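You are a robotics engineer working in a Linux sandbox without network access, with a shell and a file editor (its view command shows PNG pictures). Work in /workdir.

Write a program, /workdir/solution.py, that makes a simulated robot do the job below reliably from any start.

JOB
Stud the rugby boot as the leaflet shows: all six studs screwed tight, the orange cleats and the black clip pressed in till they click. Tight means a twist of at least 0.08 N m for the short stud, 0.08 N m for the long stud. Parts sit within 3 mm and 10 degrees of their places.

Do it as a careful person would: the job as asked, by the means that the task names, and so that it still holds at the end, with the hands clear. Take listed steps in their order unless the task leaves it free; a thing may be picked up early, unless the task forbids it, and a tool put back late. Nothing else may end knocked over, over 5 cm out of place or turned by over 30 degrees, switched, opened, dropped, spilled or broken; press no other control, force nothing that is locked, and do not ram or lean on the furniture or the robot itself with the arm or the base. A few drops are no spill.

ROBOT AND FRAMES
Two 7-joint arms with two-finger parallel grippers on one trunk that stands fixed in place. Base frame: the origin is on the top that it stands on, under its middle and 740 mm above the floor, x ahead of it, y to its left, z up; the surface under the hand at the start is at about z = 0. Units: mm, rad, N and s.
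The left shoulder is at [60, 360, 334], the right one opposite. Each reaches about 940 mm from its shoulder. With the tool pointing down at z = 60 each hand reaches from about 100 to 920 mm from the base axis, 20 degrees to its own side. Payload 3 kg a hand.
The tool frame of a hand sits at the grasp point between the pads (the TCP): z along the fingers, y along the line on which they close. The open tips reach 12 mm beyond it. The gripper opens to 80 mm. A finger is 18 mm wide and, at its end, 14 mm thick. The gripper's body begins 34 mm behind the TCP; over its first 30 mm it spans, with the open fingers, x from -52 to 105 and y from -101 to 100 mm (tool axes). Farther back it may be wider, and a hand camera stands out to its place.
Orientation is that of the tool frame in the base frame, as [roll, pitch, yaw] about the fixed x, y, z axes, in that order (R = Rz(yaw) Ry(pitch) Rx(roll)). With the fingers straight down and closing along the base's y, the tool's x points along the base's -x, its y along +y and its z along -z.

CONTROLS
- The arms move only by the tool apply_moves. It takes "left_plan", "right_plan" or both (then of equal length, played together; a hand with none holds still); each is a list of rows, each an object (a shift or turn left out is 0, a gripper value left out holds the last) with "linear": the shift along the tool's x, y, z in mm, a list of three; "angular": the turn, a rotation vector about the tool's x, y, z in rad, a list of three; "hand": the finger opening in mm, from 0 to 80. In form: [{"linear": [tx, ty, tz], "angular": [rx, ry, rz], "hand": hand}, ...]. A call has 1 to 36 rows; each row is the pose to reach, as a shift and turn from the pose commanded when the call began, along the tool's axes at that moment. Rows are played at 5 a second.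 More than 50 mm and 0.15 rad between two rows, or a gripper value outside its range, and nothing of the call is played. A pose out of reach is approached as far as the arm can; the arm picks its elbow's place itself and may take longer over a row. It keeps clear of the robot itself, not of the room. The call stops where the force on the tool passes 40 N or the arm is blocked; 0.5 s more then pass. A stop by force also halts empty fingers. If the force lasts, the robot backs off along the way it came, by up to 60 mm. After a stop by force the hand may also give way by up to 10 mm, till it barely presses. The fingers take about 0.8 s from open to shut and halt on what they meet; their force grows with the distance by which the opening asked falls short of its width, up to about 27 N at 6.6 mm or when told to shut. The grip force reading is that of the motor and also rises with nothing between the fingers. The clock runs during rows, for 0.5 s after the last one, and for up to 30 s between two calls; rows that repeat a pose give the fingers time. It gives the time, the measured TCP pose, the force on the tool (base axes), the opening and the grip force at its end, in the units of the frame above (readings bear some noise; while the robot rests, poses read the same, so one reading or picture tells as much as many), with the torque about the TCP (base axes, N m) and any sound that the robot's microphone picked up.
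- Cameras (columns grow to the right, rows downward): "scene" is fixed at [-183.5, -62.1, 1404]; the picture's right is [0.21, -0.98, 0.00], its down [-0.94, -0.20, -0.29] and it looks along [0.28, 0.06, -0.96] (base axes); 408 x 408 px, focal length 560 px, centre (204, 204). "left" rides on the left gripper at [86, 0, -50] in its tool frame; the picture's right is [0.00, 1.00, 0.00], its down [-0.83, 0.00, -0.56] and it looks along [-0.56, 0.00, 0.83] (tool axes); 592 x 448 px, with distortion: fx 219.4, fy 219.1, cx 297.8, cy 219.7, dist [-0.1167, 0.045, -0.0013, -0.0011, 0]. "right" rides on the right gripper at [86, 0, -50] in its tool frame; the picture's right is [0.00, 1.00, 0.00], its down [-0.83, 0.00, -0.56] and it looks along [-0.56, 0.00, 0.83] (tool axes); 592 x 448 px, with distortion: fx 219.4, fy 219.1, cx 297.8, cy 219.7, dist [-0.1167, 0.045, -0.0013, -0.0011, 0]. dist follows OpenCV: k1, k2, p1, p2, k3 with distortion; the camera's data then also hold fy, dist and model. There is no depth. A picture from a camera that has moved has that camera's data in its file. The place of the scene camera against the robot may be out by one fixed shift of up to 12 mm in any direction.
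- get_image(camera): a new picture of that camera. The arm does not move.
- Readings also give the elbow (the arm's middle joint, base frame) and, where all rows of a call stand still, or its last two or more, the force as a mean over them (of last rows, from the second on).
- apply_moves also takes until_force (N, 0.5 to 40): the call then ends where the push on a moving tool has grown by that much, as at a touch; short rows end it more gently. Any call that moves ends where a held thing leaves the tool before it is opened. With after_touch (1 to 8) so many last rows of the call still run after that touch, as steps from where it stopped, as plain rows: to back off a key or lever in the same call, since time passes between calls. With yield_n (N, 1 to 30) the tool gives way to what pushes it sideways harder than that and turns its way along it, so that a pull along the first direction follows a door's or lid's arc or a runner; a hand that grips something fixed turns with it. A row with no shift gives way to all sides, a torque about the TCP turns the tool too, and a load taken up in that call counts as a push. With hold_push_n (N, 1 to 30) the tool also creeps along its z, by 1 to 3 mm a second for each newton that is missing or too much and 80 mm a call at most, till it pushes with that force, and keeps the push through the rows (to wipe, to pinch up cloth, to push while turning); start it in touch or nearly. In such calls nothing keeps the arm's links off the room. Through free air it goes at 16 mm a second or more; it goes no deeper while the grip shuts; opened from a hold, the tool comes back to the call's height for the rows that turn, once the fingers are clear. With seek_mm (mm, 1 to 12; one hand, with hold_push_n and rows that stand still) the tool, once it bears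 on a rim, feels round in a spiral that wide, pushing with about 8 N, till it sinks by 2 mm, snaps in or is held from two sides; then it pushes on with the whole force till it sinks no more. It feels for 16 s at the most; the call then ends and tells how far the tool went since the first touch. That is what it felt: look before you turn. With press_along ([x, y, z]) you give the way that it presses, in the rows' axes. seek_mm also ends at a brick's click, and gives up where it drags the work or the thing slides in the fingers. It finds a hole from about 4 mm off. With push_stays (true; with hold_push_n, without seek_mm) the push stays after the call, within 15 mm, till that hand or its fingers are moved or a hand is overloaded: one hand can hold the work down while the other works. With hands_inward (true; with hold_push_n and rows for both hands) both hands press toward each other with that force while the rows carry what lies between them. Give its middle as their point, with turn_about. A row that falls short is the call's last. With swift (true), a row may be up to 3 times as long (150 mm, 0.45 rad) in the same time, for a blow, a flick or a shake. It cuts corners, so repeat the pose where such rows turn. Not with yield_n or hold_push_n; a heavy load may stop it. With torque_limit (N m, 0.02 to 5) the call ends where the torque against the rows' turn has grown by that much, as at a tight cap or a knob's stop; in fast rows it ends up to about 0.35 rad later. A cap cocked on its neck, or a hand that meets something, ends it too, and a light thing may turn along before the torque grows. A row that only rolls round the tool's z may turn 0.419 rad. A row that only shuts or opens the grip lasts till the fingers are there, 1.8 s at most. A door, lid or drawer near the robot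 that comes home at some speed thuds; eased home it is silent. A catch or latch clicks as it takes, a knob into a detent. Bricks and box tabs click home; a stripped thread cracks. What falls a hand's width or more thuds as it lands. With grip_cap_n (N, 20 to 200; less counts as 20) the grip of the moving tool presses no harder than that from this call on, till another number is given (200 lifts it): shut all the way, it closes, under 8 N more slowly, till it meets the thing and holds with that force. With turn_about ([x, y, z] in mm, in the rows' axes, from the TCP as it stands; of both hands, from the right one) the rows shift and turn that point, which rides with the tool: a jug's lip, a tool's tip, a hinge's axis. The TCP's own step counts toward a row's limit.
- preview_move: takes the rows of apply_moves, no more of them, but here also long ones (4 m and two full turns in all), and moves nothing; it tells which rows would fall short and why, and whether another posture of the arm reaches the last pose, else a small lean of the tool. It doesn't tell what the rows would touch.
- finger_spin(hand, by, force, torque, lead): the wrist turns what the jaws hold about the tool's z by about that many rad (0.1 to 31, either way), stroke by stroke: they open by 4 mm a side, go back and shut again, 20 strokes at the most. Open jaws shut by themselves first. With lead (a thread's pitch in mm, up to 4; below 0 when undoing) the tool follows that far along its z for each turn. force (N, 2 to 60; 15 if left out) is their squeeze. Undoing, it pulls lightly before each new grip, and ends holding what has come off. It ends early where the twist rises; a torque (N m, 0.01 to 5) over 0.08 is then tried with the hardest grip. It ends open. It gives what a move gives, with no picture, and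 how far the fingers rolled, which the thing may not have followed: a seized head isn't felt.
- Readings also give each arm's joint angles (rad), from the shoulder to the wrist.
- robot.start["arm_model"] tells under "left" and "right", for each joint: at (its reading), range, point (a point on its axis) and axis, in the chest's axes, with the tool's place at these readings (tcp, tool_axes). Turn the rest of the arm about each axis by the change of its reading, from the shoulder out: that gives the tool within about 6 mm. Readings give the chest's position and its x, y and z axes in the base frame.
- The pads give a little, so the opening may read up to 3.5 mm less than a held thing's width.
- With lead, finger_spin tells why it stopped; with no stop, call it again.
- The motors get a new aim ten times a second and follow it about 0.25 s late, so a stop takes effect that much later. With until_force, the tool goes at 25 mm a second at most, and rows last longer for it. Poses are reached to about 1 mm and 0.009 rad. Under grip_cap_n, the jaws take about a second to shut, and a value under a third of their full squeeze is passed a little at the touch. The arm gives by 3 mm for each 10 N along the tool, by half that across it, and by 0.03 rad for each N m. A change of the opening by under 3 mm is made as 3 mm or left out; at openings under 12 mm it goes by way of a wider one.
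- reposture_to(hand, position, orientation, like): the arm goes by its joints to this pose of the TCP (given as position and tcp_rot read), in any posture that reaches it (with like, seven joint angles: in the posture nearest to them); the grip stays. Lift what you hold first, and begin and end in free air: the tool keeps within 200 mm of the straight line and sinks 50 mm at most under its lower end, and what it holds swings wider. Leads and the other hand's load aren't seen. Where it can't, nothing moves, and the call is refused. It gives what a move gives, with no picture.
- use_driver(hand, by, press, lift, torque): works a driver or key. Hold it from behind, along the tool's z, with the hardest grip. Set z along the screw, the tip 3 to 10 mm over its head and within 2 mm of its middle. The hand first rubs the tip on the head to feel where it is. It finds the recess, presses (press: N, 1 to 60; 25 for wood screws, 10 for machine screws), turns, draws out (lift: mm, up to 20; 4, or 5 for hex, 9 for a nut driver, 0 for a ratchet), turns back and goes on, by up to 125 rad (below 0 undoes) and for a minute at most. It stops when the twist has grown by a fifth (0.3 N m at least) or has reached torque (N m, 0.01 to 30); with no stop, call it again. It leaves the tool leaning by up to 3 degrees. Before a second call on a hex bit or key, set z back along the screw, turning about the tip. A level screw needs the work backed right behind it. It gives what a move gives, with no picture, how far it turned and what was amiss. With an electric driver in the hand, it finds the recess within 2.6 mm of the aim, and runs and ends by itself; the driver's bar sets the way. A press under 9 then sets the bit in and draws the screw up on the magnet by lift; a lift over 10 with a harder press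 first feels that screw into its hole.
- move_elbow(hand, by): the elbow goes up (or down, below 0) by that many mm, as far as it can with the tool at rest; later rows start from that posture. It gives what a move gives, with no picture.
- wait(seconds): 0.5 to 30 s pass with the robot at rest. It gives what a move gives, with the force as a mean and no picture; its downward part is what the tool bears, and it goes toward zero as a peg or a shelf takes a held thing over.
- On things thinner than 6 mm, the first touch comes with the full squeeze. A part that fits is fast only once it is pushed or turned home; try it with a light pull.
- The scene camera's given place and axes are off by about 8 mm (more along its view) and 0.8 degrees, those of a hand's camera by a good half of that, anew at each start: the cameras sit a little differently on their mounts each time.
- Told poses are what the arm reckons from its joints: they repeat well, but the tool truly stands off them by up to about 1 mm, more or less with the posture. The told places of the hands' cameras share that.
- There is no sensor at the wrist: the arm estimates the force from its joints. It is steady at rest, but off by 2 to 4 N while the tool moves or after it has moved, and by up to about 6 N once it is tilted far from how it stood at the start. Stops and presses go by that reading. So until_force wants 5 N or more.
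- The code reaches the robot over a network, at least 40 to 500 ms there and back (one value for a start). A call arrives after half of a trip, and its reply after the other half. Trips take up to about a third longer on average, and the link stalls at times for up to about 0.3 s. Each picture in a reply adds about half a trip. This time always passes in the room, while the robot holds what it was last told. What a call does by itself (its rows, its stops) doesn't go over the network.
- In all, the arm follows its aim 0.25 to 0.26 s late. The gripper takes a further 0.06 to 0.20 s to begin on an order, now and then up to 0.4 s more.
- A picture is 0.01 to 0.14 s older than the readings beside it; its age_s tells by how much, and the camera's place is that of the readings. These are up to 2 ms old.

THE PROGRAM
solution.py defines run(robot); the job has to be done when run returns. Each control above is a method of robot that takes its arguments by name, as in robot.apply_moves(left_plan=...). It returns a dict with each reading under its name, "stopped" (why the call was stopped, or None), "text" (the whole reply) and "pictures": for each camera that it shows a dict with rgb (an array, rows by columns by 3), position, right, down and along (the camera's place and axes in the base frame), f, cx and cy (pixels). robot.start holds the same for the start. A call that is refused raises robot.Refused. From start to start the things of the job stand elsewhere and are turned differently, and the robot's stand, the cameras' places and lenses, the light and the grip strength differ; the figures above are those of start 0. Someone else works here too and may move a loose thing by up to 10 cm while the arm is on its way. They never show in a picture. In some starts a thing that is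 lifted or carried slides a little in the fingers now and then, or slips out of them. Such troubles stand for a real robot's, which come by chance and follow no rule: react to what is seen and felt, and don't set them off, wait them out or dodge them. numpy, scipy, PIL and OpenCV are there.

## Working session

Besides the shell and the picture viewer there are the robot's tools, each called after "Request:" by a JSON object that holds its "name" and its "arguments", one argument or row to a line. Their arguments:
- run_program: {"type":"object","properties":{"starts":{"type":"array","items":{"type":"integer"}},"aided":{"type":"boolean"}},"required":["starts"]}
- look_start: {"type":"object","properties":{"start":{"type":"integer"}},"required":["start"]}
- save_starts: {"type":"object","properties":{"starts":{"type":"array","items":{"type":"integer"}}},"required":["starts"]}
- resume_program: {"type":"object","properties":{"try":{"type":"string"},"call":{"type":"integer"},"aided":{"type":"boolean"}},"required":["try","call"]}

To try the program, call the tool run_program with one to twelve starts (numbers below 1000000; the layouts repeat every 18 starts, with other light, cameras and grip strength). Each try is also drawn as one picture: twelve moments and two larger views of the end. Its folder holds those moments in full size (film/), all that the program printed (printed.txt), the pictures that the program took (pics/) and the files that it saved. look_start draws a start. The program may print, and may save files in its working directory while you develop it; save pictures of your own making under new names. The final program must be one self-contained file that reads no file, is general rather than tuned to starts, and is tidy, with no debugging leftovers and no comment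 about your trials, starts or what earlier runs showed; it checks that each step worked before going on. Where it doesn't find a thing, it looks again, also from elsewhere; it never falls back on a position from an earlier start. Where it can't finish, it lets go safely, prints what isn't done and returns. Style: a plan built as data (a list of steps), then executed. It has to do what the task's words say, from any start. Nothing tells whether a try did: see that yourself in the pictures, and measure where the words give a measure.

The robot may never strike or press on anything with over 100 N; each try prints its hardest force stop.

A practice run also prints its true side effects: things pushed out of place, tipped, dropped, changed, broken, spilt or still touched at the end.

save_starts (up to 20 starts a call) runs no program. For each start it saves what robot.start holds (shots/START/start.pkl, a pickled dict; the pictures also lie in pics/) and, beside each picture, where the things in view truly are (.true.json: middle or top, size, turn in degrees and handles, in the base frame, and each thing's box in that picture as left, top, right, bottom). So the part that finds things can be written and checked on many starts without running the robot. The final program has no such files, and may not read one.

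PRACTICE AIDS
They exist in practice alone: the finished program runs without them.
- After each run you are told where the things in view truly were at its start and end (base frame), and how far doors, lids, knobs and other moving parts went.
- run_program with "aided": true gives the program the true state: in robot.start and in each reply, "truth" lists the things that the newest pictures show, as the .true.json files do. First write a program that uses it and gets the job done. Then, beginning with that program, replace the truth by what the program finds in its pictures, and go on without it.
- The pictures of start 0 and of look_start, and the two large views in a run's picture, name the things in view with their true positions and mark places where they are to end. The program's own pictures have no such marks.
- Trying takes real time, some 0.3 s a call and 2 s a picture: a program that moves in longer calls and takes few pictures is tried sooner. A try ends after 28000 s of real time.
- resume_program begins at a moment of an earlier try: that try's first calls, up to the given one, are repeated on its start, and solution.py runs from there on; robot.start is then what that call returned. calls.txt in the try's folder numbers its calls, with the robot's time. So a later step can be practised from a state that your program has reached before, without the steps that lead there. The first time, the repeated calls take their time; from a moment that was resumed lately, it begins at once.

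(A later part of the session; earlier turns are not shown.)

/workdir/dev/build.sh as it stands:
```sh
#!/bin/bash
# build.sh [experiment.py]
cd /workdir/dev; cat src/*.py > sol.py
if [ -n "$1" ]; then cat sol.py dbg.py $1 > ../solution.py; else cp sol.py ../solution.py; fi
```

Request:
{"name": "run_program", "arguments": {
  "starts": [72,90,87,105,73,80,81,79,57,64,67,71],
  "aided": true
}}

```text
start 72: the program ran to its end; ended at 1573 s after 834 calls; force stops 0; side effects: none; picture: runs/037_start72/film.png
truly, at the start (base frame, mm): long stud middle [292.0, 281.0, 8.0], turned -76.0 degrees; short stud middle [387.0, 39.0, 8.0], turned -41.0 degrees; short stud middle [378.0, 0.0, 8.0], turned -38.0 degrees; grip cleat middle [352.0, -148.0, 6.0], turned 80.0 degrees; grip cleat middle [328.0, 102.0, 6.0], turned -109.0 degrees; grip cleat middle [343.0, -101.0, 6.0], turned 94.0 degrees; shank clip middle [50.0, -191.0, 8.0], turned 151.0 degrees; leaflet middle [521.0, -29.0, 133.0], turned -91.0 degrees; rugby boot middle [256.0, -50.0, 79.0], turned -90.0 degrees; parts bin middle [501.0, 395.0, 63.0], turned -87.0 degrees; cleat holder middle [266.0, -290.0, 8.0], turned -90.0 degrees
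truly, at the end (base frame, mm): long stud middle [236.0, 46.0, 127.0], turned 88.0 degrees; long stud middle [278.0, 43.0, 127.0], turned 88.0 degrees; short stud middle [185.0, -90.0, 8.0], turned -137.0 degrees; short stud middle [273.0, -127.0, 132.0], turned 88.0 degrees; short stud middle [219.0, -79.0, 133.0], turned 87.0 degrees; short stud middle [280.0, -83.0, 133.0], turned 88.0 degrees; grip cleat middle [120.0, 50.0, 6.0], turned 172.0 degrees; grip cleat middle [352.0, -148.0, 6.0], turned 80.0 degrees; grip cleat middle [328.0, 102.0, 6.0], turned -109.0 degrees; grip cleat middle [343.0, -101.0, 6.0], turned 94.0 degrees; shank clip middle [50.0, -191.0, 8.0], turned 151.0 degrees; parts bin middle [501.0, 395.0, 63.0], turned -87.0 degrees; clipboard middle [501.0, -495.0, 9.0], turned -176.0 degrees; cleat holder middle [266.0, -290.0, 8.0], turned -90.0 degrees
screw in short stud 4: no hand has room to grip the short stud at [185. -91.]
screw in short stud 4: no hand has room to grip the short stud at [185. -91.]
screw in short stud 4: no hand has room to grip the short stud at [185. -91.]
screw in short stud 4: no hand has room to grip the short stud at [185. -91.]
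screw in short stud 4: no hand has room to grip the short stud at [185. -91.]
screw in short stud 4: no hand has room to grip the short stud at [185. -91.]
screw in short stud 4: no hand has room to grip the short stud at [185. -91.]
screw in short stud 4: no hand has room to grip the short stud at [185. -91.]
screw in short stud 4: no hand has room to grip the short stud at [185. -91.]
screw in short stud 4: no hand has room to grip the short stud at [185. -91.]
Not done: screw in short stud 4; press in cleat 1; press in cleat 2; press in cleat 3; press in cleat 4; press in clip 1
65@70 65@70 199@344 330@583 461@801 628@1078 775@1333 834@1573 834@1573

start 90: the program ran to its end; ended at 1804 s after 909 calls; force stops 0; side effects: none; picture: runs/037_start90/film.png
truly, at the start (base frame, mm): long stud middle [292.0, 281.0, 8.0], turned -76.0 degrees; long stud middle [199.0, 110.0, 8.0], turned -15.0 degrees; short stud middle [185.0, -90.0, 8.0], turned -137.0 degrees; short stud middle [157.0, 136.0, 8.0], turned 166.0 degrees; short stud middle [387.0, 39.0, 8.0], turned -41.0 degrees; short stud middle [378.0, 0.0, 8.0], turned -38.0 degrees; grip cleat middle [120.0, 50.0, 6.0], turned 172.0 degrees; grip cleat middle [352.0, -148.0, 6.0], turned 80.0 degrees; grip cleat middle [328.0, 103.0, 6.0], turned -109.0 degrees; grip cleat middle [343.0, -101.0, 6.0], turned 94.0 degrees; shank clip middle [51.0, -191.0, 8.0], turned 151.0 degrees; parts bin middle [501.0, 395.0, 63.0], turned -87.0 degrees; leaflet middle [521.0, -29.0, 133.0], turned -91.0 degrees; stud holder middle [266.0, 185.0, 8.0], turned -90.0 degrees; rugby boot middle [256.0, -50.0, 79.0], turned -90.0 degrees
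truly, at the end (base frame, mm): long stud middle [237.0, 47.0, 127.0], turned 88.0 degrees; long stud middle [279.0, 44.0, 127.0], turned 88.0 degrees; short stud middle [185.0, -90.0, 8.0], turned -137.0 degrees; short stud middle [274.0, -126.0, 132.0], turned 88.0 degrees; short stud middle [281.0, -82.0, 132.0], turned 30.0 degrees; short stud middle [220.0, -78.0, 132.0], turned 86.0 degrees; grip cleat middle [120.0, 50.0, 6.0], turned 172.0 degrees; grip cleat middle [352.0, -148.0, 6.0], turned 80.0 degrees; grip cleat middle [328.0, 103.0, 6.0], turned -109.0 degrees; grip cleat middle [343.0, -101.0, 6.0], turned 94.0 degrees; shank clip middle [51.0, -191.0, 8.0], turned 151.0 degrees; parts bin middle [501.0, 395.0, 63.0], turned -87.0 degrees; clipboard middle [501.0, -495.0, 9.0], turned -176.0 degrees; cleat holder middle [266.0, -290.0, 8.0], turned -90.0 degrees
screw in short stud 4: no hand has room to grip the short stud at [186. -90.]
screw in short stud 4: no hand has room to grip the short stud at [186. -90.]
screw in short stud 4: no hand has room to grip the short stud at [186. -90.]
screw in short stud 4: no hand has room to grip the short stud at [186. -90.]
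screw in short stud 4: no hand has room to grip the short stud at [186. -90.]
screw in short stud 4: no hand has room to grip the short stud at [186. -90.]
screw in short stud 4: no hand has room to grip the short stud at [186. -90.]
screw in short stud 4: no hand has room to grip the short stud at [186. -90.]
screw in short stud 4: no hand has room to grip the short stud at [186. -90.]
screw in short stud 4: no hand has room to grip the short stud at [186. -90.]
Not done: screw in short stud 4; press in cleat 1; press in cleat 2; press in cleat 3; press in cleat 4; press in clip 1
66@89 66@89 211@387 348@651 509@957 639@1208 781@1489 909@1802 909@1802

start 87: the program ran to its end; ended at 2625 s after 1602 calls; force stops 0; side effects: none; picture: runs/037_start87/film.png
truly, at the start (base frame, mm): long stud middle [158.0, 5.0, 8.0], turned 154.0 degrees; long stud middle [391.0, 111.0, 8.0], turned -112.0 degrees; short stud middle [231.0, 317.0, 8.0], turned 55.0 degrees; short stud middle [181.0, 247.0, 8.0], turned 130.0 degrees; short stud middle [272.0, 151.0, 8.0], turned 41.0 degrees; short stud middle [378.0, 190.0, 8.0], turned 60.0 degrees; grip cleat middle [141.0, -138.0, 6.0], turned -70.0 degrees; grip cleat middle [323.0, -157.0, 6.0], turned -25.0 degrees; grip cleat middle [311.0, -357.0, 6.0], turned -17.0 degrees; grip cleat middle [143.0, -82.0, 6.0], turned -19.0 degrees; shank clip middle [355.0, 27.0, 8.0], turned 143.0 degrees; leaflet middle [520.0, 6.0, 133.0], turned -90.0 degrees; rugby boot middle [256.0, 0.0, 79.0], turned -90.0 degrees; cleat holder middle [266.0, -240.0, 8.0], turned -90.0 degrees; clipboard middle [501.0, -445.0, 9.0], turned -176.0 degrees
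truly, at the end (base frame, mm): long stud middle [278.0, 95.0, 127.0], turned 86.0 degrees; long stud middle [236.0, 99.0, 127.0], turned 87.0 degrees; short stud middle [277.0, -32.0, 132.0], turned 86.0 degrees; short stud middle [268.0, -75.0, 132.0], turned 89.0 degrees; short stud middle [211.0, -70.0, 132.0], turned 86.0 degrees; short stud middle [216.0, -26.0, 132.0], turned 86.0 degrees; grip cleat middle [231.0, 60.0, 125.0], turned 84.0 degrees; grip cleat middle [243.0, -51.0, 131.0], turned 84.0 degrees; grip cleat middle [234.0, -100.0, 129.0], turned 83.0 degrees; grip cleat middle [277.0, 55.0, 125.0], turned 85.0 degrees; shank clip middle [252.0, 12.0, 127.0], turned 85.0 degrees; parts bin middle [501.0, 445.0, 63.0], turned -87.0 degrees; clipboard middle [501.0, -445.0, 9.0], turned -176.0 degrees; cleat holder middle [266.0, -240.0, 8.0], turned -90.0 degrees; stud holder middle [266.0, 235.0, 8.0], turned -90.0 degrees
The boot is studded.
66@72 66@72 241@399 537@896 683@1159 816@1388 965@1642 1156@1961 1239@2102 1328@2236 1416@2349 1515@2477 1599@2619 1602@2625

start 105: the program ran to its end; ended at 2733 s after 1764 calls; force stops 9, the hardest at 40 N; side effects: none; picture: runs/037_start105/film.png
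truly, at the start (base frame, mm): long stud middle [391.0, 111.0, 8.0], turned -112.0 degrees; short stud middle [231.0, 317.0, 8.0], turned 55.0 degrees; short stud middle [181.0, 247.0, 8.0], turned 130.0 degrees; short stud middle [272.0, 151.0, 8.0], turned 41.0 degrees; short stud middle [378.0, 190.0, 8.0], turned 60.0 degrees; grip cleat middle [323.0, -157.0, 6.0], turned -25.0 degrees; grip cleat middle [311.0, -357.0, 6.0], turned -17.0 degrees; shank clip middle [355.0, 27.0, 8.0], turned 143.0 degrees; leaflet middle [520.0, 6.0, 133.0], turned -90.0 degrees; rugby boot middle [256.0, 0.0, 79.0], turned -90.0 degrees; stud holder middle [266.0, 235.0, 8.0], turned -90.0 degrees; cleat holder middle [266.0, -240.0, 8.0], turned -90.0 degrees; parts bin middle [501.0, 445.0, 63.0], turned -87.0 degrees; clipboard middle [501.0, -445.0, 9.0], turned -176.0 degrees
truly, at the end (base frame, mm): long stud middle [236.0, 95.0, 127.0], turned 87.0 degrees; long stud middle [278.0, 91.0, 127.0], turned 86.0 degrees; short stud middle [216.0, -29.0, 133.0], turned 85.0 degrees; short stud middle [269.0, -78.0, 133.0], turned 84.0 degrees; short stud middle [211.0, -73.0, 133.0], turned 26.0 degrees; short stud middle [277.0, -35.0, 133.0], turned 86.0 degrees; grip cleat middle [278.0, 52.0, 126.0], turned 85.0 degrees; grip cleat middle [243.0, -54.0, 131.0], turned 83.0 degrees; grip cleat middle [235.0, -103.0, 130.0], turned 85.0 degrees; grip cleat middle [231.0, 56.0, 127.0], turned 86.0 degrees; shank clip middle [252.0, 9.0, 127.0], turned -95.0 degrees; parts bin middle [501.0, 445.0, 63.0], turned -87.0 degrees; clipboard middle [501.0, -445.0, 9.0], turned -176.0 degrees; cleat holder middle [266.0, -240.0, 8.0], turned -90.0 degrees; stud holder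 middle [266.0, 235.0, 8.0], turned -90.0 degrees
screw in long stud 1: the right hand is empty
The boot is studded.
69@80 69@80 328@525 499@830 624@1046 763@1305 931@1591 1076@1861 1167@1989 1500@2365 1582@2465 1684@2601 1761@2726 1764@2733

start 73: the program ran to its end; ended at 2264 s after 1422 calls; force stops 0; side effects: none; picture: runs/037_start73/film.png
truly, at the start (base frame, mm): long stud middle [364.0, 65.0, 8.0], turned -170.0 degrees; long stud middle [419.0, 65.0, 8.0], turned 122.0 degrees; short stud middle [239.0, 213.0, 8.0], turned 53.0 degrees; short stud middle [311.0, 235.0, 8.0], turned -146.0 degrees; short stud middle [181.0, 102.0, 8.0], turned 59.0 degrees; short stud middle [437.0, -188.0, 8.0], turned 73.0 degrees; grip cleat middle [139.0, -170.0, 6.0], turned -45.0 degrees; grip cleat middle [210.0, -184.0, 6.0], turned 53.0 degrees; grip cleat middle [383.0, -201.0, 6.0], turned 147.0 degrees; grip cleat middle [195.0, -441.0, 6.0], turned 157.0 degrees; shank clip middle [411.0, -40.0, 8.0], turned -97.0 degrees; leaflet middle [567.0, -104.0, 133.0], turned -90.0 degrees; parts bin middle [551.0, 345.0, 63.0], turned -87.0 degrees; rugby boot middle [306.0, -100.0, 79.0], turned -90.0 degrees; cleat holder middle [316.0, -340.0, 8.0], turned -90.0 degrees; stud holder middle [305.0, 147.0, 8.0], turned -97.0 degrees
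truly, at the end (base frame, mm): long stud middle [328.0, -8.0, 127.0], turned 90.0 degrees; long stud middle [286.0, -4.0, 127.0], turned 88.0 degrees; short stud middle [268.0, -129.0, 133.0], turned 86.0 degrees; short stud middle [264.0, -173.0, 133.0], turned 88.0 degrees; short stud middle [329.0, -134.0, 133.0], turned 88.0 degrees; short stud middle [321.0, -178.0, 132.0], turned 86.0 degrees; grip cleat middle [328.0, -47.0, 125.0], turned 85.0 degrees; grip cleat middle [296.0, -154.0, 131.0], turned 84.0 degrees; grip cleat middle [288.0, -203.0, 130.0], turned 85.0 degrees; grip cleat middle [281.0, -43.0, 125.0], turned 86.0 degrees; shank clip middle [303.0, -90.0, 127.0], turned -94.0 degrees; parts bin middle [551.0, 345.0, 63.0], turned -87.0 degrees; clipboard middle [551.0, -545.0, 9.0], turned -176.0 degrees; cleat holder middle [316.0, -340.0, 8.0], turned -90.0 degrees
press in cleat 2: the left hand is empty
The boot is studded.
66@73 66@73 200@324 341@556 478@796 616@1032 753@1268 873@1480 966@1607 1079@1747 1172@1875 1270@2011 1419@2256 1422@2264

start 80: the program ran to its end; ended at 2191 s after 1382 calls; force stops 0; side effects: none; picture: runs/037_start80/film.png
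truly, at the start (base frame, mm): long stud middle [182.0, -85.0, 8.0], turned 36.0 degrees; long stud middle [389.0, 174.0, 8.0], turned -23.0 degrees; short stud middle [209.0, 288.0, 8.0], turned -43.0 degrees; short stud middle [187.0, 201.0, 8.0], turned -35.0 degrees; short stud middle [214.0, -6.0, 8.0], turned -35.0 degrees; short stud middle [246.0, 143.0, 8.0], turned 178.0 degrees; grip cleat middle [178.0, -144.0, 6.0], turned 147.0 degrees; grip cleat middle [420.0, -151.0, 6.0], turned 156.0 degrees; grip cleat middle [393.0, -105.0, 6.0], turned -170.0 degrees; grip cleat middle [402.0, 11.0, 6.0], turned 35.0 degrees; shank clip middle [376.0, -391.0, 8.0], turned 12.0 degrees; leaflet middle [573.0, 0.0, 133.0], turned -90.0 degrees; rugby boot middle [306.0, 0.0, 79.0], turned -90.0 degrees; clipboard middle [551.0, -445.0, 9.0], turned -176.0 degrees
truly, at the end (base frame, mm): long stud middle [327.0, 96.0, 127.0], turned 92.0 degrees; long stud middle [285.0, 98.0, 127.0], turned 88.0 degrees; short stud middle [270.0, -27.0, 132.0], turned 90.0 degrees; short stud middle [331.0, -30.0, 132.0], turned 91.0 degrees; short stud middle [266.0, -71.0, 132.0], turned 89.0 degrees; short stud middle [324.0, -74.0, 132.0], turned 87.0 degrees; grip cleat middle [298.0, -51.0, 131.0], turned 86.0 degrees; grip cleat middle [328.0, 57.0, 125.0], turned 87.0 degrees; grip cleat middle [281.0, 59.0, 125.0], turned 86.0 degrees; grip cleat middle [291.0, -101.0, 129.0], turned 87.0 degrees; shank clip middle [304.0, 13.0, 127.0], turned -92.0 degrees; parts bin middle [551.0, 445.0, 63.0], turned -87.0 degrees; clipboard middle [551.0, -445.0, 9.0], turned -176.0 degrees; cleat holder middle [316.0, -240.0, 8.0], turned -90.0 degrees; stud holder middle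 [316.0, 235.0, 8.0], turned -90.0 degrees
The boot is studded.
65@70 65@70 200@329 406@657 545@906 685@1145 823@1382 963@1618 1053@1740 1149@1854 1215@1937 1296@2048 1379@2185 1382@2191

start 81: the program ran to its end; ended at 2248 s after 1392 calls; force stops 0; side effects: none; picture: runs/037_start81/film.png
truly, at the start (base frame, mm): long stud middle [391.0, 340.0, 8.0], turned 118.0 degrees; long stud middle [223.0, 323.0, 8.0], turned 102.0 degrees; short stud middle [389.0, 7.0, 8.0], turned 5.0 degrees; short stud middle [183.0, 51.0, 8.0], turned 171.0 degrees; short stud middle [455.0, 259.0, 8.0], turned 33.0 degrees; short stud middle [222.0, 151.0, 8.0], turned 153.0 degrees; grip cleat middle [390.0, -50.0, 6.0], turned -164.0 degrees; grip cleat middle [441.0, -116.0, 6.0], turned 41.0 degrees; grip cleat middle [119.0, -217.0, 6.0], turned 96.0 degrees; grip cleat middle [194.0, -91.0, 6.0], turned -102.0 degrees; shank clip middle [179.0, -14.0, 8.0], turned -16.0 degrees; leaflet middle [573.0, 0.0, 133.0], turned -90.0 degrees; rugby boot middle [306.0, 0.0, 79.0], turned -90.0 degrees; parts bin middle [551.0, 445.0, 63.0], turned -87.0 degrees; stud holder middle [316.0, 235.0, 8.0], turned -90.0 degrees; cleat holder middle [316.0, -240.0, 8.0], turned -90.0 degrees
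truly, at the end (base frame, mm): long stud middle [286.0, 96.0, 127.0], turned 87.0 degrees; long stud middle [329.0, 94.0, 127.0], turned 88.0 degrees; short stud middle [327.0, -76.0, 132.0], turned 91.0 degrees; short stud middle [269.0, -73.0, 132.0], turned 86.0 degrees; short stud middle [333.0, -32.0, 133.0], turned 91.0 degrees; short stud middle [272.0, -30.0, 133.0], turned 89.0 degrees; grip cleat middle [283.0, 57.0, 125.0], turned 87.0 degrees; grip cleat middle [329.0, 55.0, 125.0], turned 87.0 degrees; grip cleat middle [294.0, -103.0, 129.0], turned 87.0 degrees; grip cleat middle [300.0, -53.0, 131.0], turned 85.0 degrees; shank clip middle [306.0, 10.0, 127.0], turned 87.0 degrees; parts bin middle [551.0, 445.0, 63.0], turned -87.0 degrees; clipboard middle [551.0, -445.0, 9.0], turned -176.0 degrees; cleat holder middle [316.0, -240.0, 8.0], turned -90.0 degrees; stud holder middle [316.0, 235.0, 8.0], turned -90.0 degrees
The boot is studded.
71@83 71@83 207@354 322@560 467@805 603@1049 754@1292 893@1534 989@1662 1113@1837 1218@1979 1303@2095 1389@2242 1392@2248

start 79: the program ran to its end; ended at 2193 s after 1300 calls; force stops 0; side effects: none; picture: runs/037_start79/film.png
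truly, at the start (base frame, mm): long stud middle [397.0, 447.0, 8.0], turned -157.0 degrees; long stud middle [266.0, 232.0, 8.0], turned -133.0 degrees; short stud middle [287.0, 462.0, 8.0], turned -127.0 degrees; short stud middle [455.0, 221.0, 8.0], turned -73.0 degrees; short stud middle [393.0, 328.0, 8.0], turned -79.0 degrees; short stud middle [312.0, 307.0, 8.0], turned 70.0 degrees; grip cleat middle [314.0, 226.0, 18.0], turned -121.0 degrees; grip cleat middle [253.0, -85.0, 6.0], turned 147.0 degrees; grip cleat middle [403.0, -207.0, 6.0], turned 78.0 degrees; grip cleat middle [438.0, 104.0, 6.0], turned -16.0 degrees; shank clip middle [158.0, -125.0, 8.0], turned 168.0 degrees; leaflet middle [605.0, 124.0, 133.0], turned -90.0 degrees; rugby boot middle [356.0, 150.0, 79.0], turned -90.0 degrees; cleat holder middle [366.0, -90.0, 8.0], turned -90.0 degrees; parts bin middle [601.0, 595.0, 63.0], turned -87.0 degrees; stud holder middle [366.0, 385.0, 8.0], turned -90.0 degrees
truly, at the end (base frame, mm): long stud middle [379.0, 246.0, 127.0], turned 87.0 degrees; long stud middle [337.0, 249.0, 127.0], turned 88.0 degrees; short stud middle [317.0, 80.0, 132.0], turned 88.0 degrees; short stud middle [374.0, 76.0, 132.0], turned 89.0 degrees; short stud middle [321.0, 124.0, 132.0], turned 87.0 degrees; short stud middle [382.0, 120.0, 132.0], turned 89.0 degrees; grip cleat middle [341.0, 50.0, 128.0], turned 86.0 degrees; grip cleat middle [334.0, 210.0, 124.0], turned 86.0 degrees; grip cleat middle [379.0, 207.0, 124.0], turned 86.0 degrees; grip cleat middle [348.0, 100.0, 130.0], turned 85.0 degrees; shank clip middle [355.0, 163.0, 127.0], turned 86.0 degrees; stud holder middle [366.0, 385.0, 8.0], turned -90.0 degrees; parts bin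 middle [601.0, 595.0, 63.0], turned -87.0 degrees; rugby boot middle [352.0, 151.0, 79.0], turned -94.0 degrees; clipboard middle [601.0, -295.0, 9.0], turned -176.0 degrees
The boot is studded.
65@83 65@83 196@346 330@592 464@844 596@1085 746@1362 885@1611 955@1700 1036@1798 1135@1935 1243@2099 1294@2180 1300@2193

start 57: the program ran to its end; ended at 13390 s after 9618 calls; force stops 3, the hardest at 40 N; side effects: none; picture: runs/037_start57/film.png
truly, at the start (base frame, mm): long stud middle [426.0, 345.0, 8.0], turned 61.0 degrees; long stud middle [263.0, 373.0, 8.0], turned 133.0 degrees; short stud middle [475.0, 56.0, 8.0], turned -81.0 degrees; short stud middle [250.0, 184.0, 8.0], turned -133.0 degrees; short stud middle [268.0, 23.0, 8.0], turned -178.0 degrees; short stud middle [493.0, 188.0, 8.0], turned -83.0 degrees; grip cleat middle [212.0, 60.0, 6.0], turned 152.0 degrees; grip cleat middle [229.0, -62.0, 6.0], turned -152.0 degrees; grip cleat middle [410.0, -297.0, 6.0], turned 153.0 degrees; grip cleat middle [485.0, -127.0, 6.0], turned 171.0 degrees; shank clip middle [472.0, 1.0, 8.0], turned -158.0 degrees; leaflet middle [623.0, 50.0, 133.0], turned -90.0 degrees; parts bin middle [601.0, 495.0, 63.0], turned -87.0 degrees; cleat holder middle [366.0, -190.0, 8.0], turned -90.0 degrees; rugby boot middle [356.0, 50.0, 79.0], turned -90.0 degrees; clipboard middle [601.0, -395.0, 9.0], turned -176.0 degrees
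truly, at the end (base frame, mm): long stud middle [377.0, 144.0, 127.0], turned 88.0 degrees; long stud middle [335.0, 146.0, 127.0], turned 89.0 degrees; short stud middle [381.0, 18.0, 132.0], turned 90.0 degrees; short stud middle [320.0, 21.0, 132.0], turned 88.0 degrees; short stud middle [375.0, -26.0, 132.0], turned 27.0 degrees; short stud middle [317.0, -23.0, 132.0], turned 89.0 degrees; grip cleat middle [342.0, -52.0, 129.0], turned 85.0 degrees; grip cleat middle [331.0, 107.0, 126.0], turned 87.0 degrees; grip cleat middle [349.0, -3.0, 130.0], turned 86.0 degrees; grip cleat middle [377.0, 105.0, 125.0], turned 87.0 degrees; shank clip middle [472.0, 1.0, 8.0], turned -158.0 degrees; parts bin middle [601.0, 495.0, 63.0], turned -87.0 degrees; clipboard middle [601.0, -395.0, 9.0], turned -176.0 degrees; stud holder middle [319.0, 293.0, 8.0], turned -113.0 degrees; cleat holder middle [366.0, -190.0, 8.0], turned -90.0 degrees
press in cleat 2: the right hand stopped 12 mm short on its way (None)
press in cleat 4: the cleat has not stayed in its place
press in cleat 4: no cleat could be taken
press in cleat 4: no cleat could be taken
press in cleat 4: no cleat could be taken
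press in cleat 4: no cleat could be taken
press in cleat 4: no cleat could be taken
press in cleat 4: no cleat could be taken
press in cleat 4: no cleat could be taken
press in cleat 4: no cleat could be taken
press in cleat 4: no cleat could be taken
Not done: press in cleat 4; press in clip 1
65@75 65@75 189@316 335@575 465@792 598@1034 742@1289 875@1526 961@1639 1189@1937 1311@2118 9615@13382 9618@13390

start 64: the program ran to its end; ended at 2419 s after 1511 calls; force stops 0; side effects: none; picture: runs/037_start64/film.png
truly, at the start (base frame, mm): long stud middle [253.0, 276.0, 8.0], turned -16.0 degrees; long stud middle [237.0, 323.0, 8.0], turned -71.0 degrees; short stud middle [410.0, 456.0, 8.0], turned -46.0 degrees; short stud middle [501.0, 309.0, 8.0], turned 119.0 degrees; short stud middle [393.0, 313.0, 8.0], turned 150.0 degrees; short stud middle [460.0, 44.0, 8.0], turned -137.0 degrees; grip cleat middle [447.0, 260.0, 6.0], turned -127.0 degrees; grip cleat middle [181.0, -172.0, 6.0], turned 101.0 degrees; grip cleat middle [205.0, 68.0, 6.0], turned 155.0 degrees; grip cleat middle [193.0, -16.0, 6.0], turned -72.0 degrees; shank clip middle [181.0, 124.0, 8.0], turned 51.0 degrees; rugby boot middle [356.0, 150.0, 79.0], turned -90.0 degrees; leaflet middle [623.0, 150.0, 133.0], turned -90.0 degrees; cleat holder middle [366.0, -90.0, 8.0], turned -90.0 degrees; parts bin middle [601.0, 595.0, 63.0], turned -87.0 degrees; stud holder middle [349.0, 367.0, 8.0], turned -82.0 degrees
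truly, at the end (base frame, mm): long stud middle [377.0, 248.0, 128.0], turned 91.0 degrees; long stud middle [335.0, 250.0, 128.0], turned 149.0 degrees; short stud middle [383.0, 122.0, 132.0], turned 97.0 degrees; short stud middle [377.0, 78.0, 131.0], turned 89.0 degrees; short stud middle [319.0, 80.0, 131.0], turned -150.0 degrees; short stud middle [322.0, 124.0, 132.0], turned 86.0 degrees; grip cleat middle [351.0, 101.0, 130.0], turned 86.0 degrees; grip cleat middle [332.0, 211.0, 125.0], turned 87.0 degrees; grip cleat middle [379.0, 209.0, 125.0], turned 87.0 degrees; grip cleat middle [345.0, 51.0, 128.0], turned -93.0 degrees; shank clip middle [356.0, 165.0, 127.0], turned 88.0 degrees; stud holder middle [349.0, 367.0, 8.0], turned -82.0 degrees; parts bin middle [601.0, 595.0, 63.0], turned -87.0 degrees; rugby boot middle [352.0, 153.0, 79.0], turned -92.0 degrees; clipboard middle [601.0, -295.0, 9.0], turned -176.0 degrees
screw in long stud 2: the right hand is empty
screw in short stud 2: the left hand stopped 266 mm short on its way (stopped in row 12 (left hand): the held thing left the tool; the commanded pose is now the measured one)
press in cleat 3: the left hand stopped 98 mm short on its way (stopped in row 7 (left hand): the held thing left the tool; the commanded pose is now the measured one)
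The boot is studded.
65@81 65@81 204@370 446@764 581@1000 741@1282 882@1523 1061@1818 1172@1958 1241@2044 1350@2195 1457@2333 1507@2409 1511@2419

start 67: the program ran to its end; ended at 2275 s after 1313 calls; force stops 0; side effects: none; picture: runs/037_start67/film.png
truly, at the start (base frame, mm): long stud middle [264.0, 3.0, 8.0], turned -179.0 degrees; long stud middle [436.0, 41.0, 8.0], turned 150.0 degrees; short stud middle [259.0, 146.0, 8.0], turned 123.0 degrees; short stud middle [447.0, 138.0, 8.0], turned -169.0 degrees; short stud middle [222.0, 290.0, 8.0], turned -73.0 degrees; short stud middle [465.0, 363.0, 8.0], turned 39.0 degrees; grip cleat middle [480.0, -71.0, 6.0], turned -1.0 degrees; grip cleat middle [218.0, -175.0, 6.0], turned -59.0 degrees; grip cleat middle [291.0, -257.0, 6.0], turned 157.0 degrees; grip cleat middle [509.0, -195.0, 6.0], turned -167.0 degrees; shank clip middle [489.0, 68.0, 8.0], turned -117.0 degrees; leaflet middle [623.0, 50.0, 133.0], turned -90.0 degrees; parts bin middle [601.0, 495.0, 63.0], turned -87.0 degrees; rugby boot middle [356.0, 50.0, 79.0], turned -90.0 degrees; stud holder middle [309.0, 303.0, 8.0], turned -123.0 degrees; cleat holder middle [366.0, -190.0, 8.0], turned -90.0 degrees
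truly, at the end (base frame, mm): long stud middle [380.0, 144.0, 127.0], turned 86.0 degrees; long stud middle [338.0, 148.0, 127.0], turned 87.0 degrees; short stud middle [318.0, 24.0, 132.0], turned 86.0 degrees; short stud middle [313.0, -20.0, 132.0], turned 86.0 degrees; short stud middle [379.0, 18.0, 132.0], turned 87.0 degrees; short stud middle [370.0, -25.0, 132.0], turned 88.0 degrees; grip cleat middle [345.0, -1.0, 131.0], turned 84.0 degrees; grip cleat middle [336.0, -50.0, 129.0], turned 82.0 degrees; grip cleat middle [332.0, 109.0, 125.0], turned 84.0 degrees; grip cleat middle [379.0, 105.0, 125.0], turned 84.0 degrees; shank clip middle [353.0, 62.0, 127.0], turned 85.0 degrees; parts bin middle [601.0, 495.0, 63.0], turned -87.0 degrees; clipboard middle [601.0, -395.0, 9.0], turned -176.0 degrees; stud holder middle [309.0, 303.0, 8.0], turned -123.0 degrees; cleat holder middle [366.0, -190.0, 8.0], turned -90.0 degrees
The boot is studded.
66@87 66@87 198@378 377@702 499@936 627@1176 751@1401 878@1643 963@1759 1064@1898 1146@2009 1206@2092 1310@2269 1313@2275

start 71: the program ran to its end; ended at 2477 s after 1353 calls; force stops 0; side effects: none; picture: runs/037_start71/film.png
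truly, at the start (base frame, mm): long stud middle [469.0, 93.0, 8.0], turned -147.0 degrees; long stud middle [277.0, 333.0, 8.0], turned 30.0 degrees; short stud middle [427.0, 194.0, 9.0], turned -54.0 degrees; short stud middle [228.0, 244.0, 8.0], turned 146.0 degrees; short stud middle [220.0, 29.0, 8.0], turned 148.0 degrees; short stud middle [435.0, 317.0, 8.0], turned -38.0 degrees; grip cleat middle [215.0, 78.0, 6.0], turned 2.0 degrees; grip cleat middle [271.0, 78.0, 6.0], turned 177.0 degrees; grip cleat middle [270.0, -26.0, 6.0], turned 145.0 degrees; shank clip middle [451.0, -187.0, 8.0], turned -41.0 degrees; leaflet middle [604.0, -7.0, 133.0], turned -88.0 degrees; cleat holder middle [366.0, -240.0, 8.0], turned -90.0 degrees; rugby boot middle [356.0, 0.0, 79.0], turned -90.0 degrees; clipboard middle [601.0, -445.0, 9.0], turned -176.0 degrees; stud holder middle [341.0, 207.0, 8.0], turned -108.0 degrees; parts bin middle [601.0, 445.0, 63.0], turned -87.0 degrees
truly, at the end (base frame, mm): long stud middle [337.0, 97.0, 127.0], turned 89.0 degrees; long stud middle [379.0, 93.0, 127.0], turned 88.0 degrees; short stud middle [371.0, -77.0, 132.0], turned -154.0 degrees; short stud middle [318.0, -28.0, 132.0], turned 85.0 degrees; short stud middle [314.0, -72.0, 132.0], turned 86.0 degrees; short stud middle [379.0, -33.0, 132.0], turned 86.0 degrees; grip cleat middle [378.0, 54.0, 125.0], turned 83.0 degrees; grip cleat middle [338.0, -102.0, 129.0], turned 83.0 degrees; grip cleat middle [346.0, -53.0, 131.0], turned 85.0 degrees; grip cleat middle [332.0, 58.0, 125.0], turned 85.0 degrees; shank clip middle [354.0, 11.0, 127.0], turned -95.0 degrees; parts bin middle [601.0, 445.0, 63.0], turned -87.0 degrees; clipboard middle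 [601.0, -445.0, 9.0], turned -176.0 degrees; cleat holder middle [366.0, -240.0, 8.0], turned -90.0 degrees; stud holder middle [341.0, 207.0, 8.0], turned -108.0 degrees
The boot is studded.
65@88 65@88 229@439 361@696 487@940 627@1203 809@1558 942@1812 1008@1905 1100@2046 1182@2172 1271@2312 1350@2470 1353@2477
```

```bash
cd /workdir/dev; ./build.sh; cat lg.sh fit.sh; cd ../runs/037_start57; grep -n "STEP\|TROUBLE" log.txt | sed -n 10,20p; n=$(grep -n "has not stayed" log.txt | head -1 | cut -d: -f1); sed -n "$((n-42)),$((n+3))p" log.txt | cut -c1-230; grep "## survey\|## match" log.txt | tail -n +40 | head -40 | cut -c1-200
```

```text
#!/bin/bash
# lg.sh run from to : compact log
awk -v a=$2 -v b=$3 '{ if ($1!="##") n=$1; if (n>=a && n<=b) print }' /workdir/runs/$1/log.txt | sed -E 's/ \[[-0-9. ]*\] (\[|$)/ \1/; s/\[ +/[/g; s/ +/ /g; s/ apply / /; s/^([0-9]+) [a-z_>]*>([a-z_]+>[a-z_]+>[a-z_]+) /\1 \2 /; s/ right / R /; s/ left / L /' | cut -c1-${4:-200}
#!/bin/bash
# fit.sh run from to : contact phases, compact
python3 - "$@" <<'P'
import sys,re
run,a,b=sys.argv[1],int(sys.argv[2]),int(sys.argv[3]); n=0; out=''
for l in open(f'/workdir/runs/{run}/log.txt'):
    if l[0].isdigit(): n=int(l.split()[0])
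    if not a<=n<=b: continue
    if l.startswith('## boot'):
        v=re.search(r'\[([^]]*)\] (\d+)',l); t=re.search(r'rugby b (\[[^]]*\] y\S+ t\S+)',l); out+=f"\n boot {' '.join(v[1].split())} n{v[2]} {t[1] if t else ''} |"
    elif l.startswith('## rise'): out+=' r'+l.split()[2]
    elif l.startswith(('## STEP','## TROUBLE')): out+='\n'+l[3:100].strip()
    elif re.search('bear_down|snap_in>line|catch_thread>line|finge ',l):
        p=re.search(r'p=\[([^]]*)\]',l)[1].split(); F=re.search(r'F=\[([^]]*)\]',l)[1].split()
        k='b' if 'bear_down' in l else 'S' if 'finge ' in l else ''
        if k=='b' and not out.rstrip().split()[-1].startswith('b'): out+=f'\n   {n} ({p[0]},{p[1]})'
        out+=f" {k}{p[2]}:{F[2]}"+(' SNAP' if 'heard' in l else '')+(' '+' '.join(re.findall(r'rolled: (\S+?)\'|(rose)',l)[0]) if k=='S' else '')+(' TIGHT' if 'rose' in l else '')
print(out)
P
876:## STEP press in cleat 2
975:## TROUBLE the right hand stopped 12 mm short on its way (None)
1076:## STEP press in cleat 3
1186:## STEP press in cleat 4
1268:## TROUBLE the cleat has not stayed in its place
1825:## TROUBLE no cleat could be taken
2365:## TROUBLE no cleat could be taken
2952:## TROUBLE no cleat could be taken
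3498:## TROUBLE no cleat could be taken
4046:## TROUBLE no cleat could be taken
4587:## TROUBLE no cleat could be taken
1357 apply fetch>hand_over>settle>line right p=[389.6  -0.1 250.2] gap=12.4 F=[-0.8  1.2  1.3] t=2176.1 [ 0.09 -0.06  0.5   2.46  1.19  0.99 -1.62] 
1358 apply fetch>hand_over>settle>line right p=[389.4  -0.5 249.8] gap=12.4 F=[-0.2  0.3  0.1] t=2176.9 [ 0.09 -0.06  0.5   2.47  1.21  0.99 -1.64] 
1359 apply fetch>hand_over>settle>line right p=[390.8   0.1 249.9] gap=12.4 F=[ 0.5 -0.3  0.3] t=2177.7 [ 0.09 -0.06  0.5   2.46  1.19  0.99 -1.62] 
1361 apply hand_over>travel>reach>follow left p=[409.3  56.7 290.3] gap=23.2 F=[1.1 0.9 1.8] t=2180.8 [ 0.21 -0.16  0.22  2.47  1.06  1.14 -0.01] 
1362 apply insert>fetch>hand_over>line left p=[400.4  36.1 271.4] gap=23.2 F=[0.  3.  3.8] t=2181.6 [ 0.24 -0.12  0.26  2.48  1.11  1.07 -0.04] 
1363 apply fetch>hand_over>settle>line left p=[394.6  21.8 258.7] gap=23.2 F=[0.3 0.4 0.8] t=2183.1 [ 0.26 -0.09  0.28  2.48  1.15  1.03 -0.05] 
1364 apply fetch>hand_over>settle>line left p=[394.6  22.  259.2] gap=23.2 F=[-0.2  0.6  0.3] t=2184.0 [ 0.26 -0.1   0.28  2.49  1.15  1.02 -0.05] 
1365 apply fetch>hand_over>settle>line left p=[394.9  22.3 258.8] gap=23.2 F=[0.9 0.1 0.4] t=2184.8 [ 0.26 -0.1   0.28  2.48  1.15  1.02 -0.05] 
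1366 apply fetch>hand_over>grip>line left p=[395.1  21.9 258.7] gap=11.3 F=[ 1.1 -1.4  3.7] t=2185.8 [ 0.26 -0.09  0.28  2.48  1.15  1.03 -0.05] 
1367 apply fetch>hand_over>grip>line right p=[390.6  -0.4 250.3] gap=28.4 F=[-1.3 -0.8  0.3] t=2187.1 [ 0.09 -0.06  0.5   2.46  1.19  0.98 -1.62] 
1368 apply insert>fetch>hand_over>line left p=[413.6  65.4 296.6] gap=11.3 F=[ 0.5 -1.5  0.9] t=2188.5 [ 0.2  -0.17  0.21  2.46  1.04  1.17 -0.01] 
1370 apply hand_over>retire>reach>follow right p=[ 429.3 -474.6  341.1] gap=28.4 F=[-0.6 -1.5  0.3] t=2191.9 [-0.56 -0.52  0.23  2.55  0.13  1.1  -0.86] 
1372 apply measure_boot>travel>reach>follow left p=[336.1 -96.4 193.5] gap=11.3 F=[0.7 1.1 0.4] t=2195.7 [ 0.52  0.17  0.5   2.27 -0.12  0.72 -0.53] 
1373 apply look_at_place>measure_boot>look>line left p=[336.2 -96.1 193.5] gap=11.3 F=[0.8 1.2 0.4] t=2196.5 [ 0.52  0.17  0.5   2.27 -0.11  0.72 -0.54] 
## boot [351.36  48.64 123.     0.    -0.    -6.68] 1 long st [378.0, 144.0, 127.0] y87.0 t0 [114.0, 141.0] | long st [335.0, 147.0, 127.0] y88.0 t0 [114.0, 141.0] | short s [380.0, 17.0, 132.0] y90.0 t0 [121.0, 144.0] | short s [
1375 apply press_in>insert>settle>line left p=[339.  -51.7 146.9] gap=11.3 F=[ 2.4 -0.3  2.4] t=2197.9 [ 0.49  0.18  0.47  2.41 -0.14  0.57 -0.57] 
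1376 apply press_in>insert>settle>line left p=[340.4 -52.8 146. ] gap=11.3 F=[1.1 1.9 2.1] t=2198.8 [ 0.5   0.19  0.46  2.4  -0.16  0.58 -0.54] 
1377 apply press_in>insert>settle>line left p=[340.1 -52.4 147.3] gap=11.3 F=[0.9 1.1 1.3] t=2199.7 [ 0.49  0.18  0.47  2.4  -0.15  0.58 -0.56] 
1378 apply press_in>insert>settle>line left p=[340.1 -52.5 147.3] gap=11.3 F=[1.2 1.2 1.4] t=2200.5 [ 0.49  0.18  0.47  2.4  -0.15  0.58 -0.56] 
1379 apply insert>snap_in>bear_down>line left p=[340.  -51.9 141.6] gap=11.3 F=[0.8 0.1 3.1] t=2202.3 [ 0.5   0.2   0.46  2.4  -0.16  0.56 -0.55] 
1380 apply insert>snap_in>bear_down>line left p=[340.1 -52.2 139.9] gap=11.3 F=[-0.2 -0.6  2.9] t=2203.5 [ 0.5   0.2   0.46  2.4  -0.17  0.56 -0.55] 
1381 apply insert>snap_in>bear_down>line left p=[340.1 -52.2 139.6] gap=11.3 F=[ 0.7 -0.4  4.3] t=2204.8 [ 0.5   0.2   0.46  2.4  -0.17  0.56 -0.55] 
1382 apply press_in>insert>snap_in>line left p=[340.4 -52.4 139.5] gap=11.3 F=[0.7 0.6 7.6] t=2205.8 [ 0.5   0.2   0.46  2.4  -0.17  0.56 -0.55] 
1383 apply press_in>insert>snap_in>line left p=[340.1 -52.4 139.4] gap=11.3 F=[ 1.2 -0.1  9.1] t=2206.8 [ 0.5   0.2   0.46  2.4  -0.17  0.56 -0.54] 
1384 apply press_in>insert>snap_in>line left p=[340.3 -52.5 139.4] gap=11.3 F=[ 0.5  1.3 13.6] t=2207.8 [ 0.5   0.21  0.46  2.4  -0.17  0.56 -0.54] 
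1385 apply press_in>insert>snap_in>line left p=[340.8 -52.7 139.3] gap=11.3 F=[ 0.   2.6 16.1] t=2208.9 [ 0.5   0.21  0.46  2.4  -0.17  0.56 -0.54] 
1386 apply press_in>insert>snap_in>line left p=[340.5 -52.4 138.5] gap=11.3 F=[-0.6  4.8 17.5] t=2209.9 [ 0.5   0.21  0.46  2.4  -0.17  0.56 -0.55] ['heard: snap']
1387 apply carry_out>press_in>leave>line left p=[340.2 -52.3 138.5] gap=11.3 F=[-1.1  1.3  3.5] t=2210.7 [ 0.5   0.21  0.46  2.4  -0.17  0.56 -0.55] 
1388 apply press_in>leave>grip>line left p=[340.2 -52.3 138.4] gap=24.3 F=[0.3 0.5 2.1] t=2211.8 [ 0.5   0.21  0.46  2.4  -0.17  0.56 -0.55] 
1389 apply carry_out>press_in>leave>line left p=[340.4 -51.9 188.6] gap=24.3 F=[0.7 0.5 1.1] t=2213.2 [ 0.47  0.08  0.5   2.39 -0.06  0.68 -0.63] 
1391 apply measure_boot>travel>reach>follow left p=[337.1 -96.9 194.2] gap=24.3 F=[0.1 1.7 0.7] t=2214.5 [ 0.52  0.18  0.51  2.26 -0.12  0.73 -0.53] 
1392 apply look_at_place>measure_boot>look>line left p=[337.2 -96.7 194.4] gap=24.3 F=[0.2 1.8 0.9] t=2215.3 [ 0.52  0.17  0.51  2.26 -0.12  0.73 -0.53] 
## boot [339.47  68.86 123.    -0.     0.   -11.72] 1 long st [378.0, 144.0, 127.0] y87.0 t0 [114.0, 141.0] | long st [336.0, 147.0, 127.0] y88.0 t0 [114.0, 141.0] | short s [380.0, 18.0, 132.0] y90.0 t0 [121.0, 144.0] | short s [
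1395 apply reseat>travel>reach>follow left p=[256.3   1.  180.4] gap=24.3 F=[ 1.5 -0.2  0.5] t=2217.3 [ 0.54 -0.16  0.55  2.68  0.16  0.6  -0.73] 
1396 apply leave>look_at_place>reseat>line left p=[256.    0.1 120.6] gap=24.3 F=[ 1.  -0.5  2.3] t=2220.3 [ 0.5   0.04  0.56  2.7  -0.05  0.41 -0.58] 
1397 apply leave>look_at_place>reseat>line left p=[286.1   0.6 120.8] gap=24.3 F=[-0.4 -0.2  1.6] t=2224.9 [ 0.47  0.08  0.52  2.65 -0.09  0.43 -0.61] 
1398 apply leave>look_at_place>reseat>line left p=[287.1   0.4 120.4] gap=24.3 F=[-0.3  0.7  0.7] t=2226.2 [ 0.47  0.08  0.52  2.65 -0.09  0.43 -0.61] 
1399 apply leave>look_at_place>reseat>line left p=[256.1   0.1 120.3] gap=24.3 F=[0.6 1.9 1.6] t=2227.6 [ 0.5   0.04  0.56  2.7  -0.05  0.41 -0.58] ['heard: pop']
1400 apply leave>look_at_place>reseat>line left p=[256.1   0.2 181.2] gap=24.3 F=[-0.7 -1.1  0.1] t=2228.6 [ 0.53 -0.17  0.56  2.68  0.16  0.61 -0.73] 
1402 apply measure_boot>travel>reach>follow left p=[341.5 -75.4 194.2] gap=24.3 F=[-0.1  1.   0.5] t=2230.0 [ 0.46  0.13  0.53  2.31 -0.1   0.72 -0.62] 
1403 apply look_at_place>measure_boot>look>line left p=[340.6 -75.8 194.3] gap=24.3 F=[-0.4  0.2  0.4] t=2230.9 [ 0.47  0.13  0.53  2.32 -0.1   0.71 -0.61] 
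## boot [362.42  61.51 123.    -0.     0.   -32.93] 1 long st [377.0, 144.0, 127.0] y88.0 t0 [114.0, 141.0] | long st [335.0, 146.0, 127.0] y89.0 t0 [114.0, 141.0] | short s [381.0, 18.0, 132.0] y90.0 t0 [121.0, 144.0] | short s [
## TROUBLE the cleat has not stayed in its place
1405 apply sweep>look_from>grip>line left p=[340.6 -75.8 194.3] gap=79.9 F=[-0.4  0.3  0.4] t=2232.8 [ 0.47  0.13  0.53  2.32 -0.1   0.71 -0.61] 
1407 apply sweep>look_from>reach>follow left p=[494.9 200.7 304.8] gap=79.9 F=[-0.3 -0.7  0.4] t=2236.2 [ 0.12 -0.11  0.2   2.24  0.09  1.21  0.28] 
1408 apply sweep>look_from>look>line left p=[494.9 200.  304.2] gap=79.9 F=[-0.5 -0.6  0.4] t=2237.1 [ 0.12 -0.11  0.2   2.24  0.09  1.21  0.28] 
## match 1 cleat upright [251.4 175.1] y-93 f0 s3.51 l3.48 true upright d[ 0.4 -0.9] dy177
## match 1 cleat lying [ 197.5 -144.3] y-88 f0 s2.69 l0.70 true lying d[ 0.5 -0.3] dy0
## match 1 cleat lying [ 198.3 -143.5] y-89 f0 s1.96 l1.95 true lying d[1.3 0.5] dy-1
## match 1 cleat lying [212.1  60.3] y-119 f0 s2.78 l0.63 true lying d[0.1 0.3] dy-1
## match 1 cleat lying [213.3  59.9] y-119 f0 s2.38 l2.38 true lying d[ 1.3 -0.1] dy-1
## match 1 cleat lying [175.5 124.6] y-40 f0 s2.56 l0.39 true lying d[0.5 0.6] dy-0
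## match 1 cleat lying [175.5 125. ] y-40 f0 s1.36 l1.36 true lying d[0.5 1. ] dy-0
## survey [526.94  50.36   0.  ] [('clip', array([471.,   0.]))]
## survey [527.68  50.36   0.  ] [('clip', array([471.,   0.])), ('short stud', array([528., 246.])), ('short stud', array([527., 223.])), ('cleat', array([295.,  97.])), ('short stud', array([296., 1
## match 1 cleat inverted [315.1  78.8] y-1 f0 s0.16 l0.02 
## survey [527.08  50.36   0.  ] [('clip', array([471.,   0.])), ('short stud', array([358., 190.]))]
## survey [527.11  50.36   0.  ] [('clip', array([471.,   0.])), ('cleat', array([286.,  66.])), ('short stud', array([527., 247.])), ('long stud', array([294., 122.])), ('short stud', array([526., 22
## match 1 cleat inverted [306.1  60.2] y135 f0 s-0.72 l0.01 
## survey [527.59  50.36   0.  ] [('clip', array([472.,   0.])), ('short stud', array([528., 223.])), ('short stud', array([528., 244.])), ('cleat', array([296.,  97.])), ('short stud', array([296., 1
## match 1 cleat inverted [316.2  77. ] y3 f0 s0.10 l0.00 
## survey [527.24  50.36   0.  ] [('clip', array([471.,   0.]))]
## survey [526.67  50.36   0.  ] [('clip', array([472.,   0.])), ('cleat', array([286.,  64.])), ('long stud', array([294., 121.])), ('short stud', array([425., 136.])), ('short stud', array([527., 22
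## match 1 cleat upright [305.9  46.8] y-51 f0 s-0.77 l0.01 
## survey [527.53  50.36   0.  ] [('clip', array([472.,   0.])), ('short stud', array([528., 221.])), ('cleat', array([296.,  97.])), ('short stud', array([528., 246.]))]
## match 1 cleat inverted [314.8  82.1] y-1 f0 s0.16 l0.02 
## survey [526.95  50.36   0.  ] [('clip', array([471.,   0.])), ('short stud', array([528., 225.]))]
## survey [527.2   50.36   0.  ] [('clip', array([471.,   1.])), ('cleat', array([286.,  65.])), ('long stud', array([293., 121.])), ('short stud', array([526., 146.])), ('short stud', array([526., 18
## match 1 cleat upright [305.8  84. ] y-61 f0 s-0.74 l0.01 
## survey [527.06  50.36   0.  ] [('clip', array([471.,   0.])), ('short stud', array([528., 246.])), ('cleat', array([296.,  97.])), ('short stud', array([296., 130.]))]
## match 1 cleat inverted [316.3  84.2] y-3 f0 s0.10 l0.00 
## survey [527.24  50.36   0.  ] [('clip', array([471.,   0.])), ('short stud', array([160., 588.]))]
## survey [527.15  50.36   0.  ] [('clip', array([472.,   0.])), ('cleat', array([286.,  64.])), ('long stud', array([293., 121.])), ('short stud', array([526., 219.])), ('short stud', array([526., 24
## match 1 cleat upright [305.6  53.7] y109 f0 s-0.80 l0.02 
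## survey [526.46  50.36   0.  ] [('clip', array([471.,   0.])), ('cleat', array([296.,  97.])), ('short stud', array([527., 249.])), ('short stud', array([296., 129.]))]
## match 1 cleat inverted [315.  102.2] y0 f0 s0.16 l0.02 
## survey [526.63  50.36   0.  ] [('clip', array([471.,   0.]))]
## survey [526.74  50.36   0.  ] [('clip', array([471.,   1.])), ('cleat', array([286.,  66.])), ('long stud', array([293., 121.])), ('short stud', array([526., 216.])), ('short stud', array([526., 18
## match 1 cleat upright [305.7  52.4] y-75 f0 s-0.75 l0.00 
## survey [527.56  50.36   0.  ] [('clip', array([472.,   1.])), ('short stud', array([527., 223.])), ('short stud', array([528., 247.])), ('cleat', array([296.,  98.]))]
## match 1 cleat inverted [315.5  89.2] y25 f0 s0.11 l0.00 
## survey [527.14  50.36   0.  ] [('clip', array([471.,   0.]))]
## survey [527.33  50.36   0.  ] [('clip', array([471.,   1.])), ('cleat', array([286.,  66.])), ('long stud', array([293., 122.])), ('short stud', array([526., 178.])), ('short stud', array([526., 14
## match 1 cleat upright [305.9  48.6] y-44 f0 s-0.79 l0.00 
## survey [527.76  50.36   0.  ] [('clip', array([471.,   0.])), ('short stud', array([528., 246.])), ('short stud', array([527., 223.])), ('cleat', array([296.,  97.]))]
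## match 1 cleat inverted [314.9  79.2] y0 f0 s0.14 l0.02 
```

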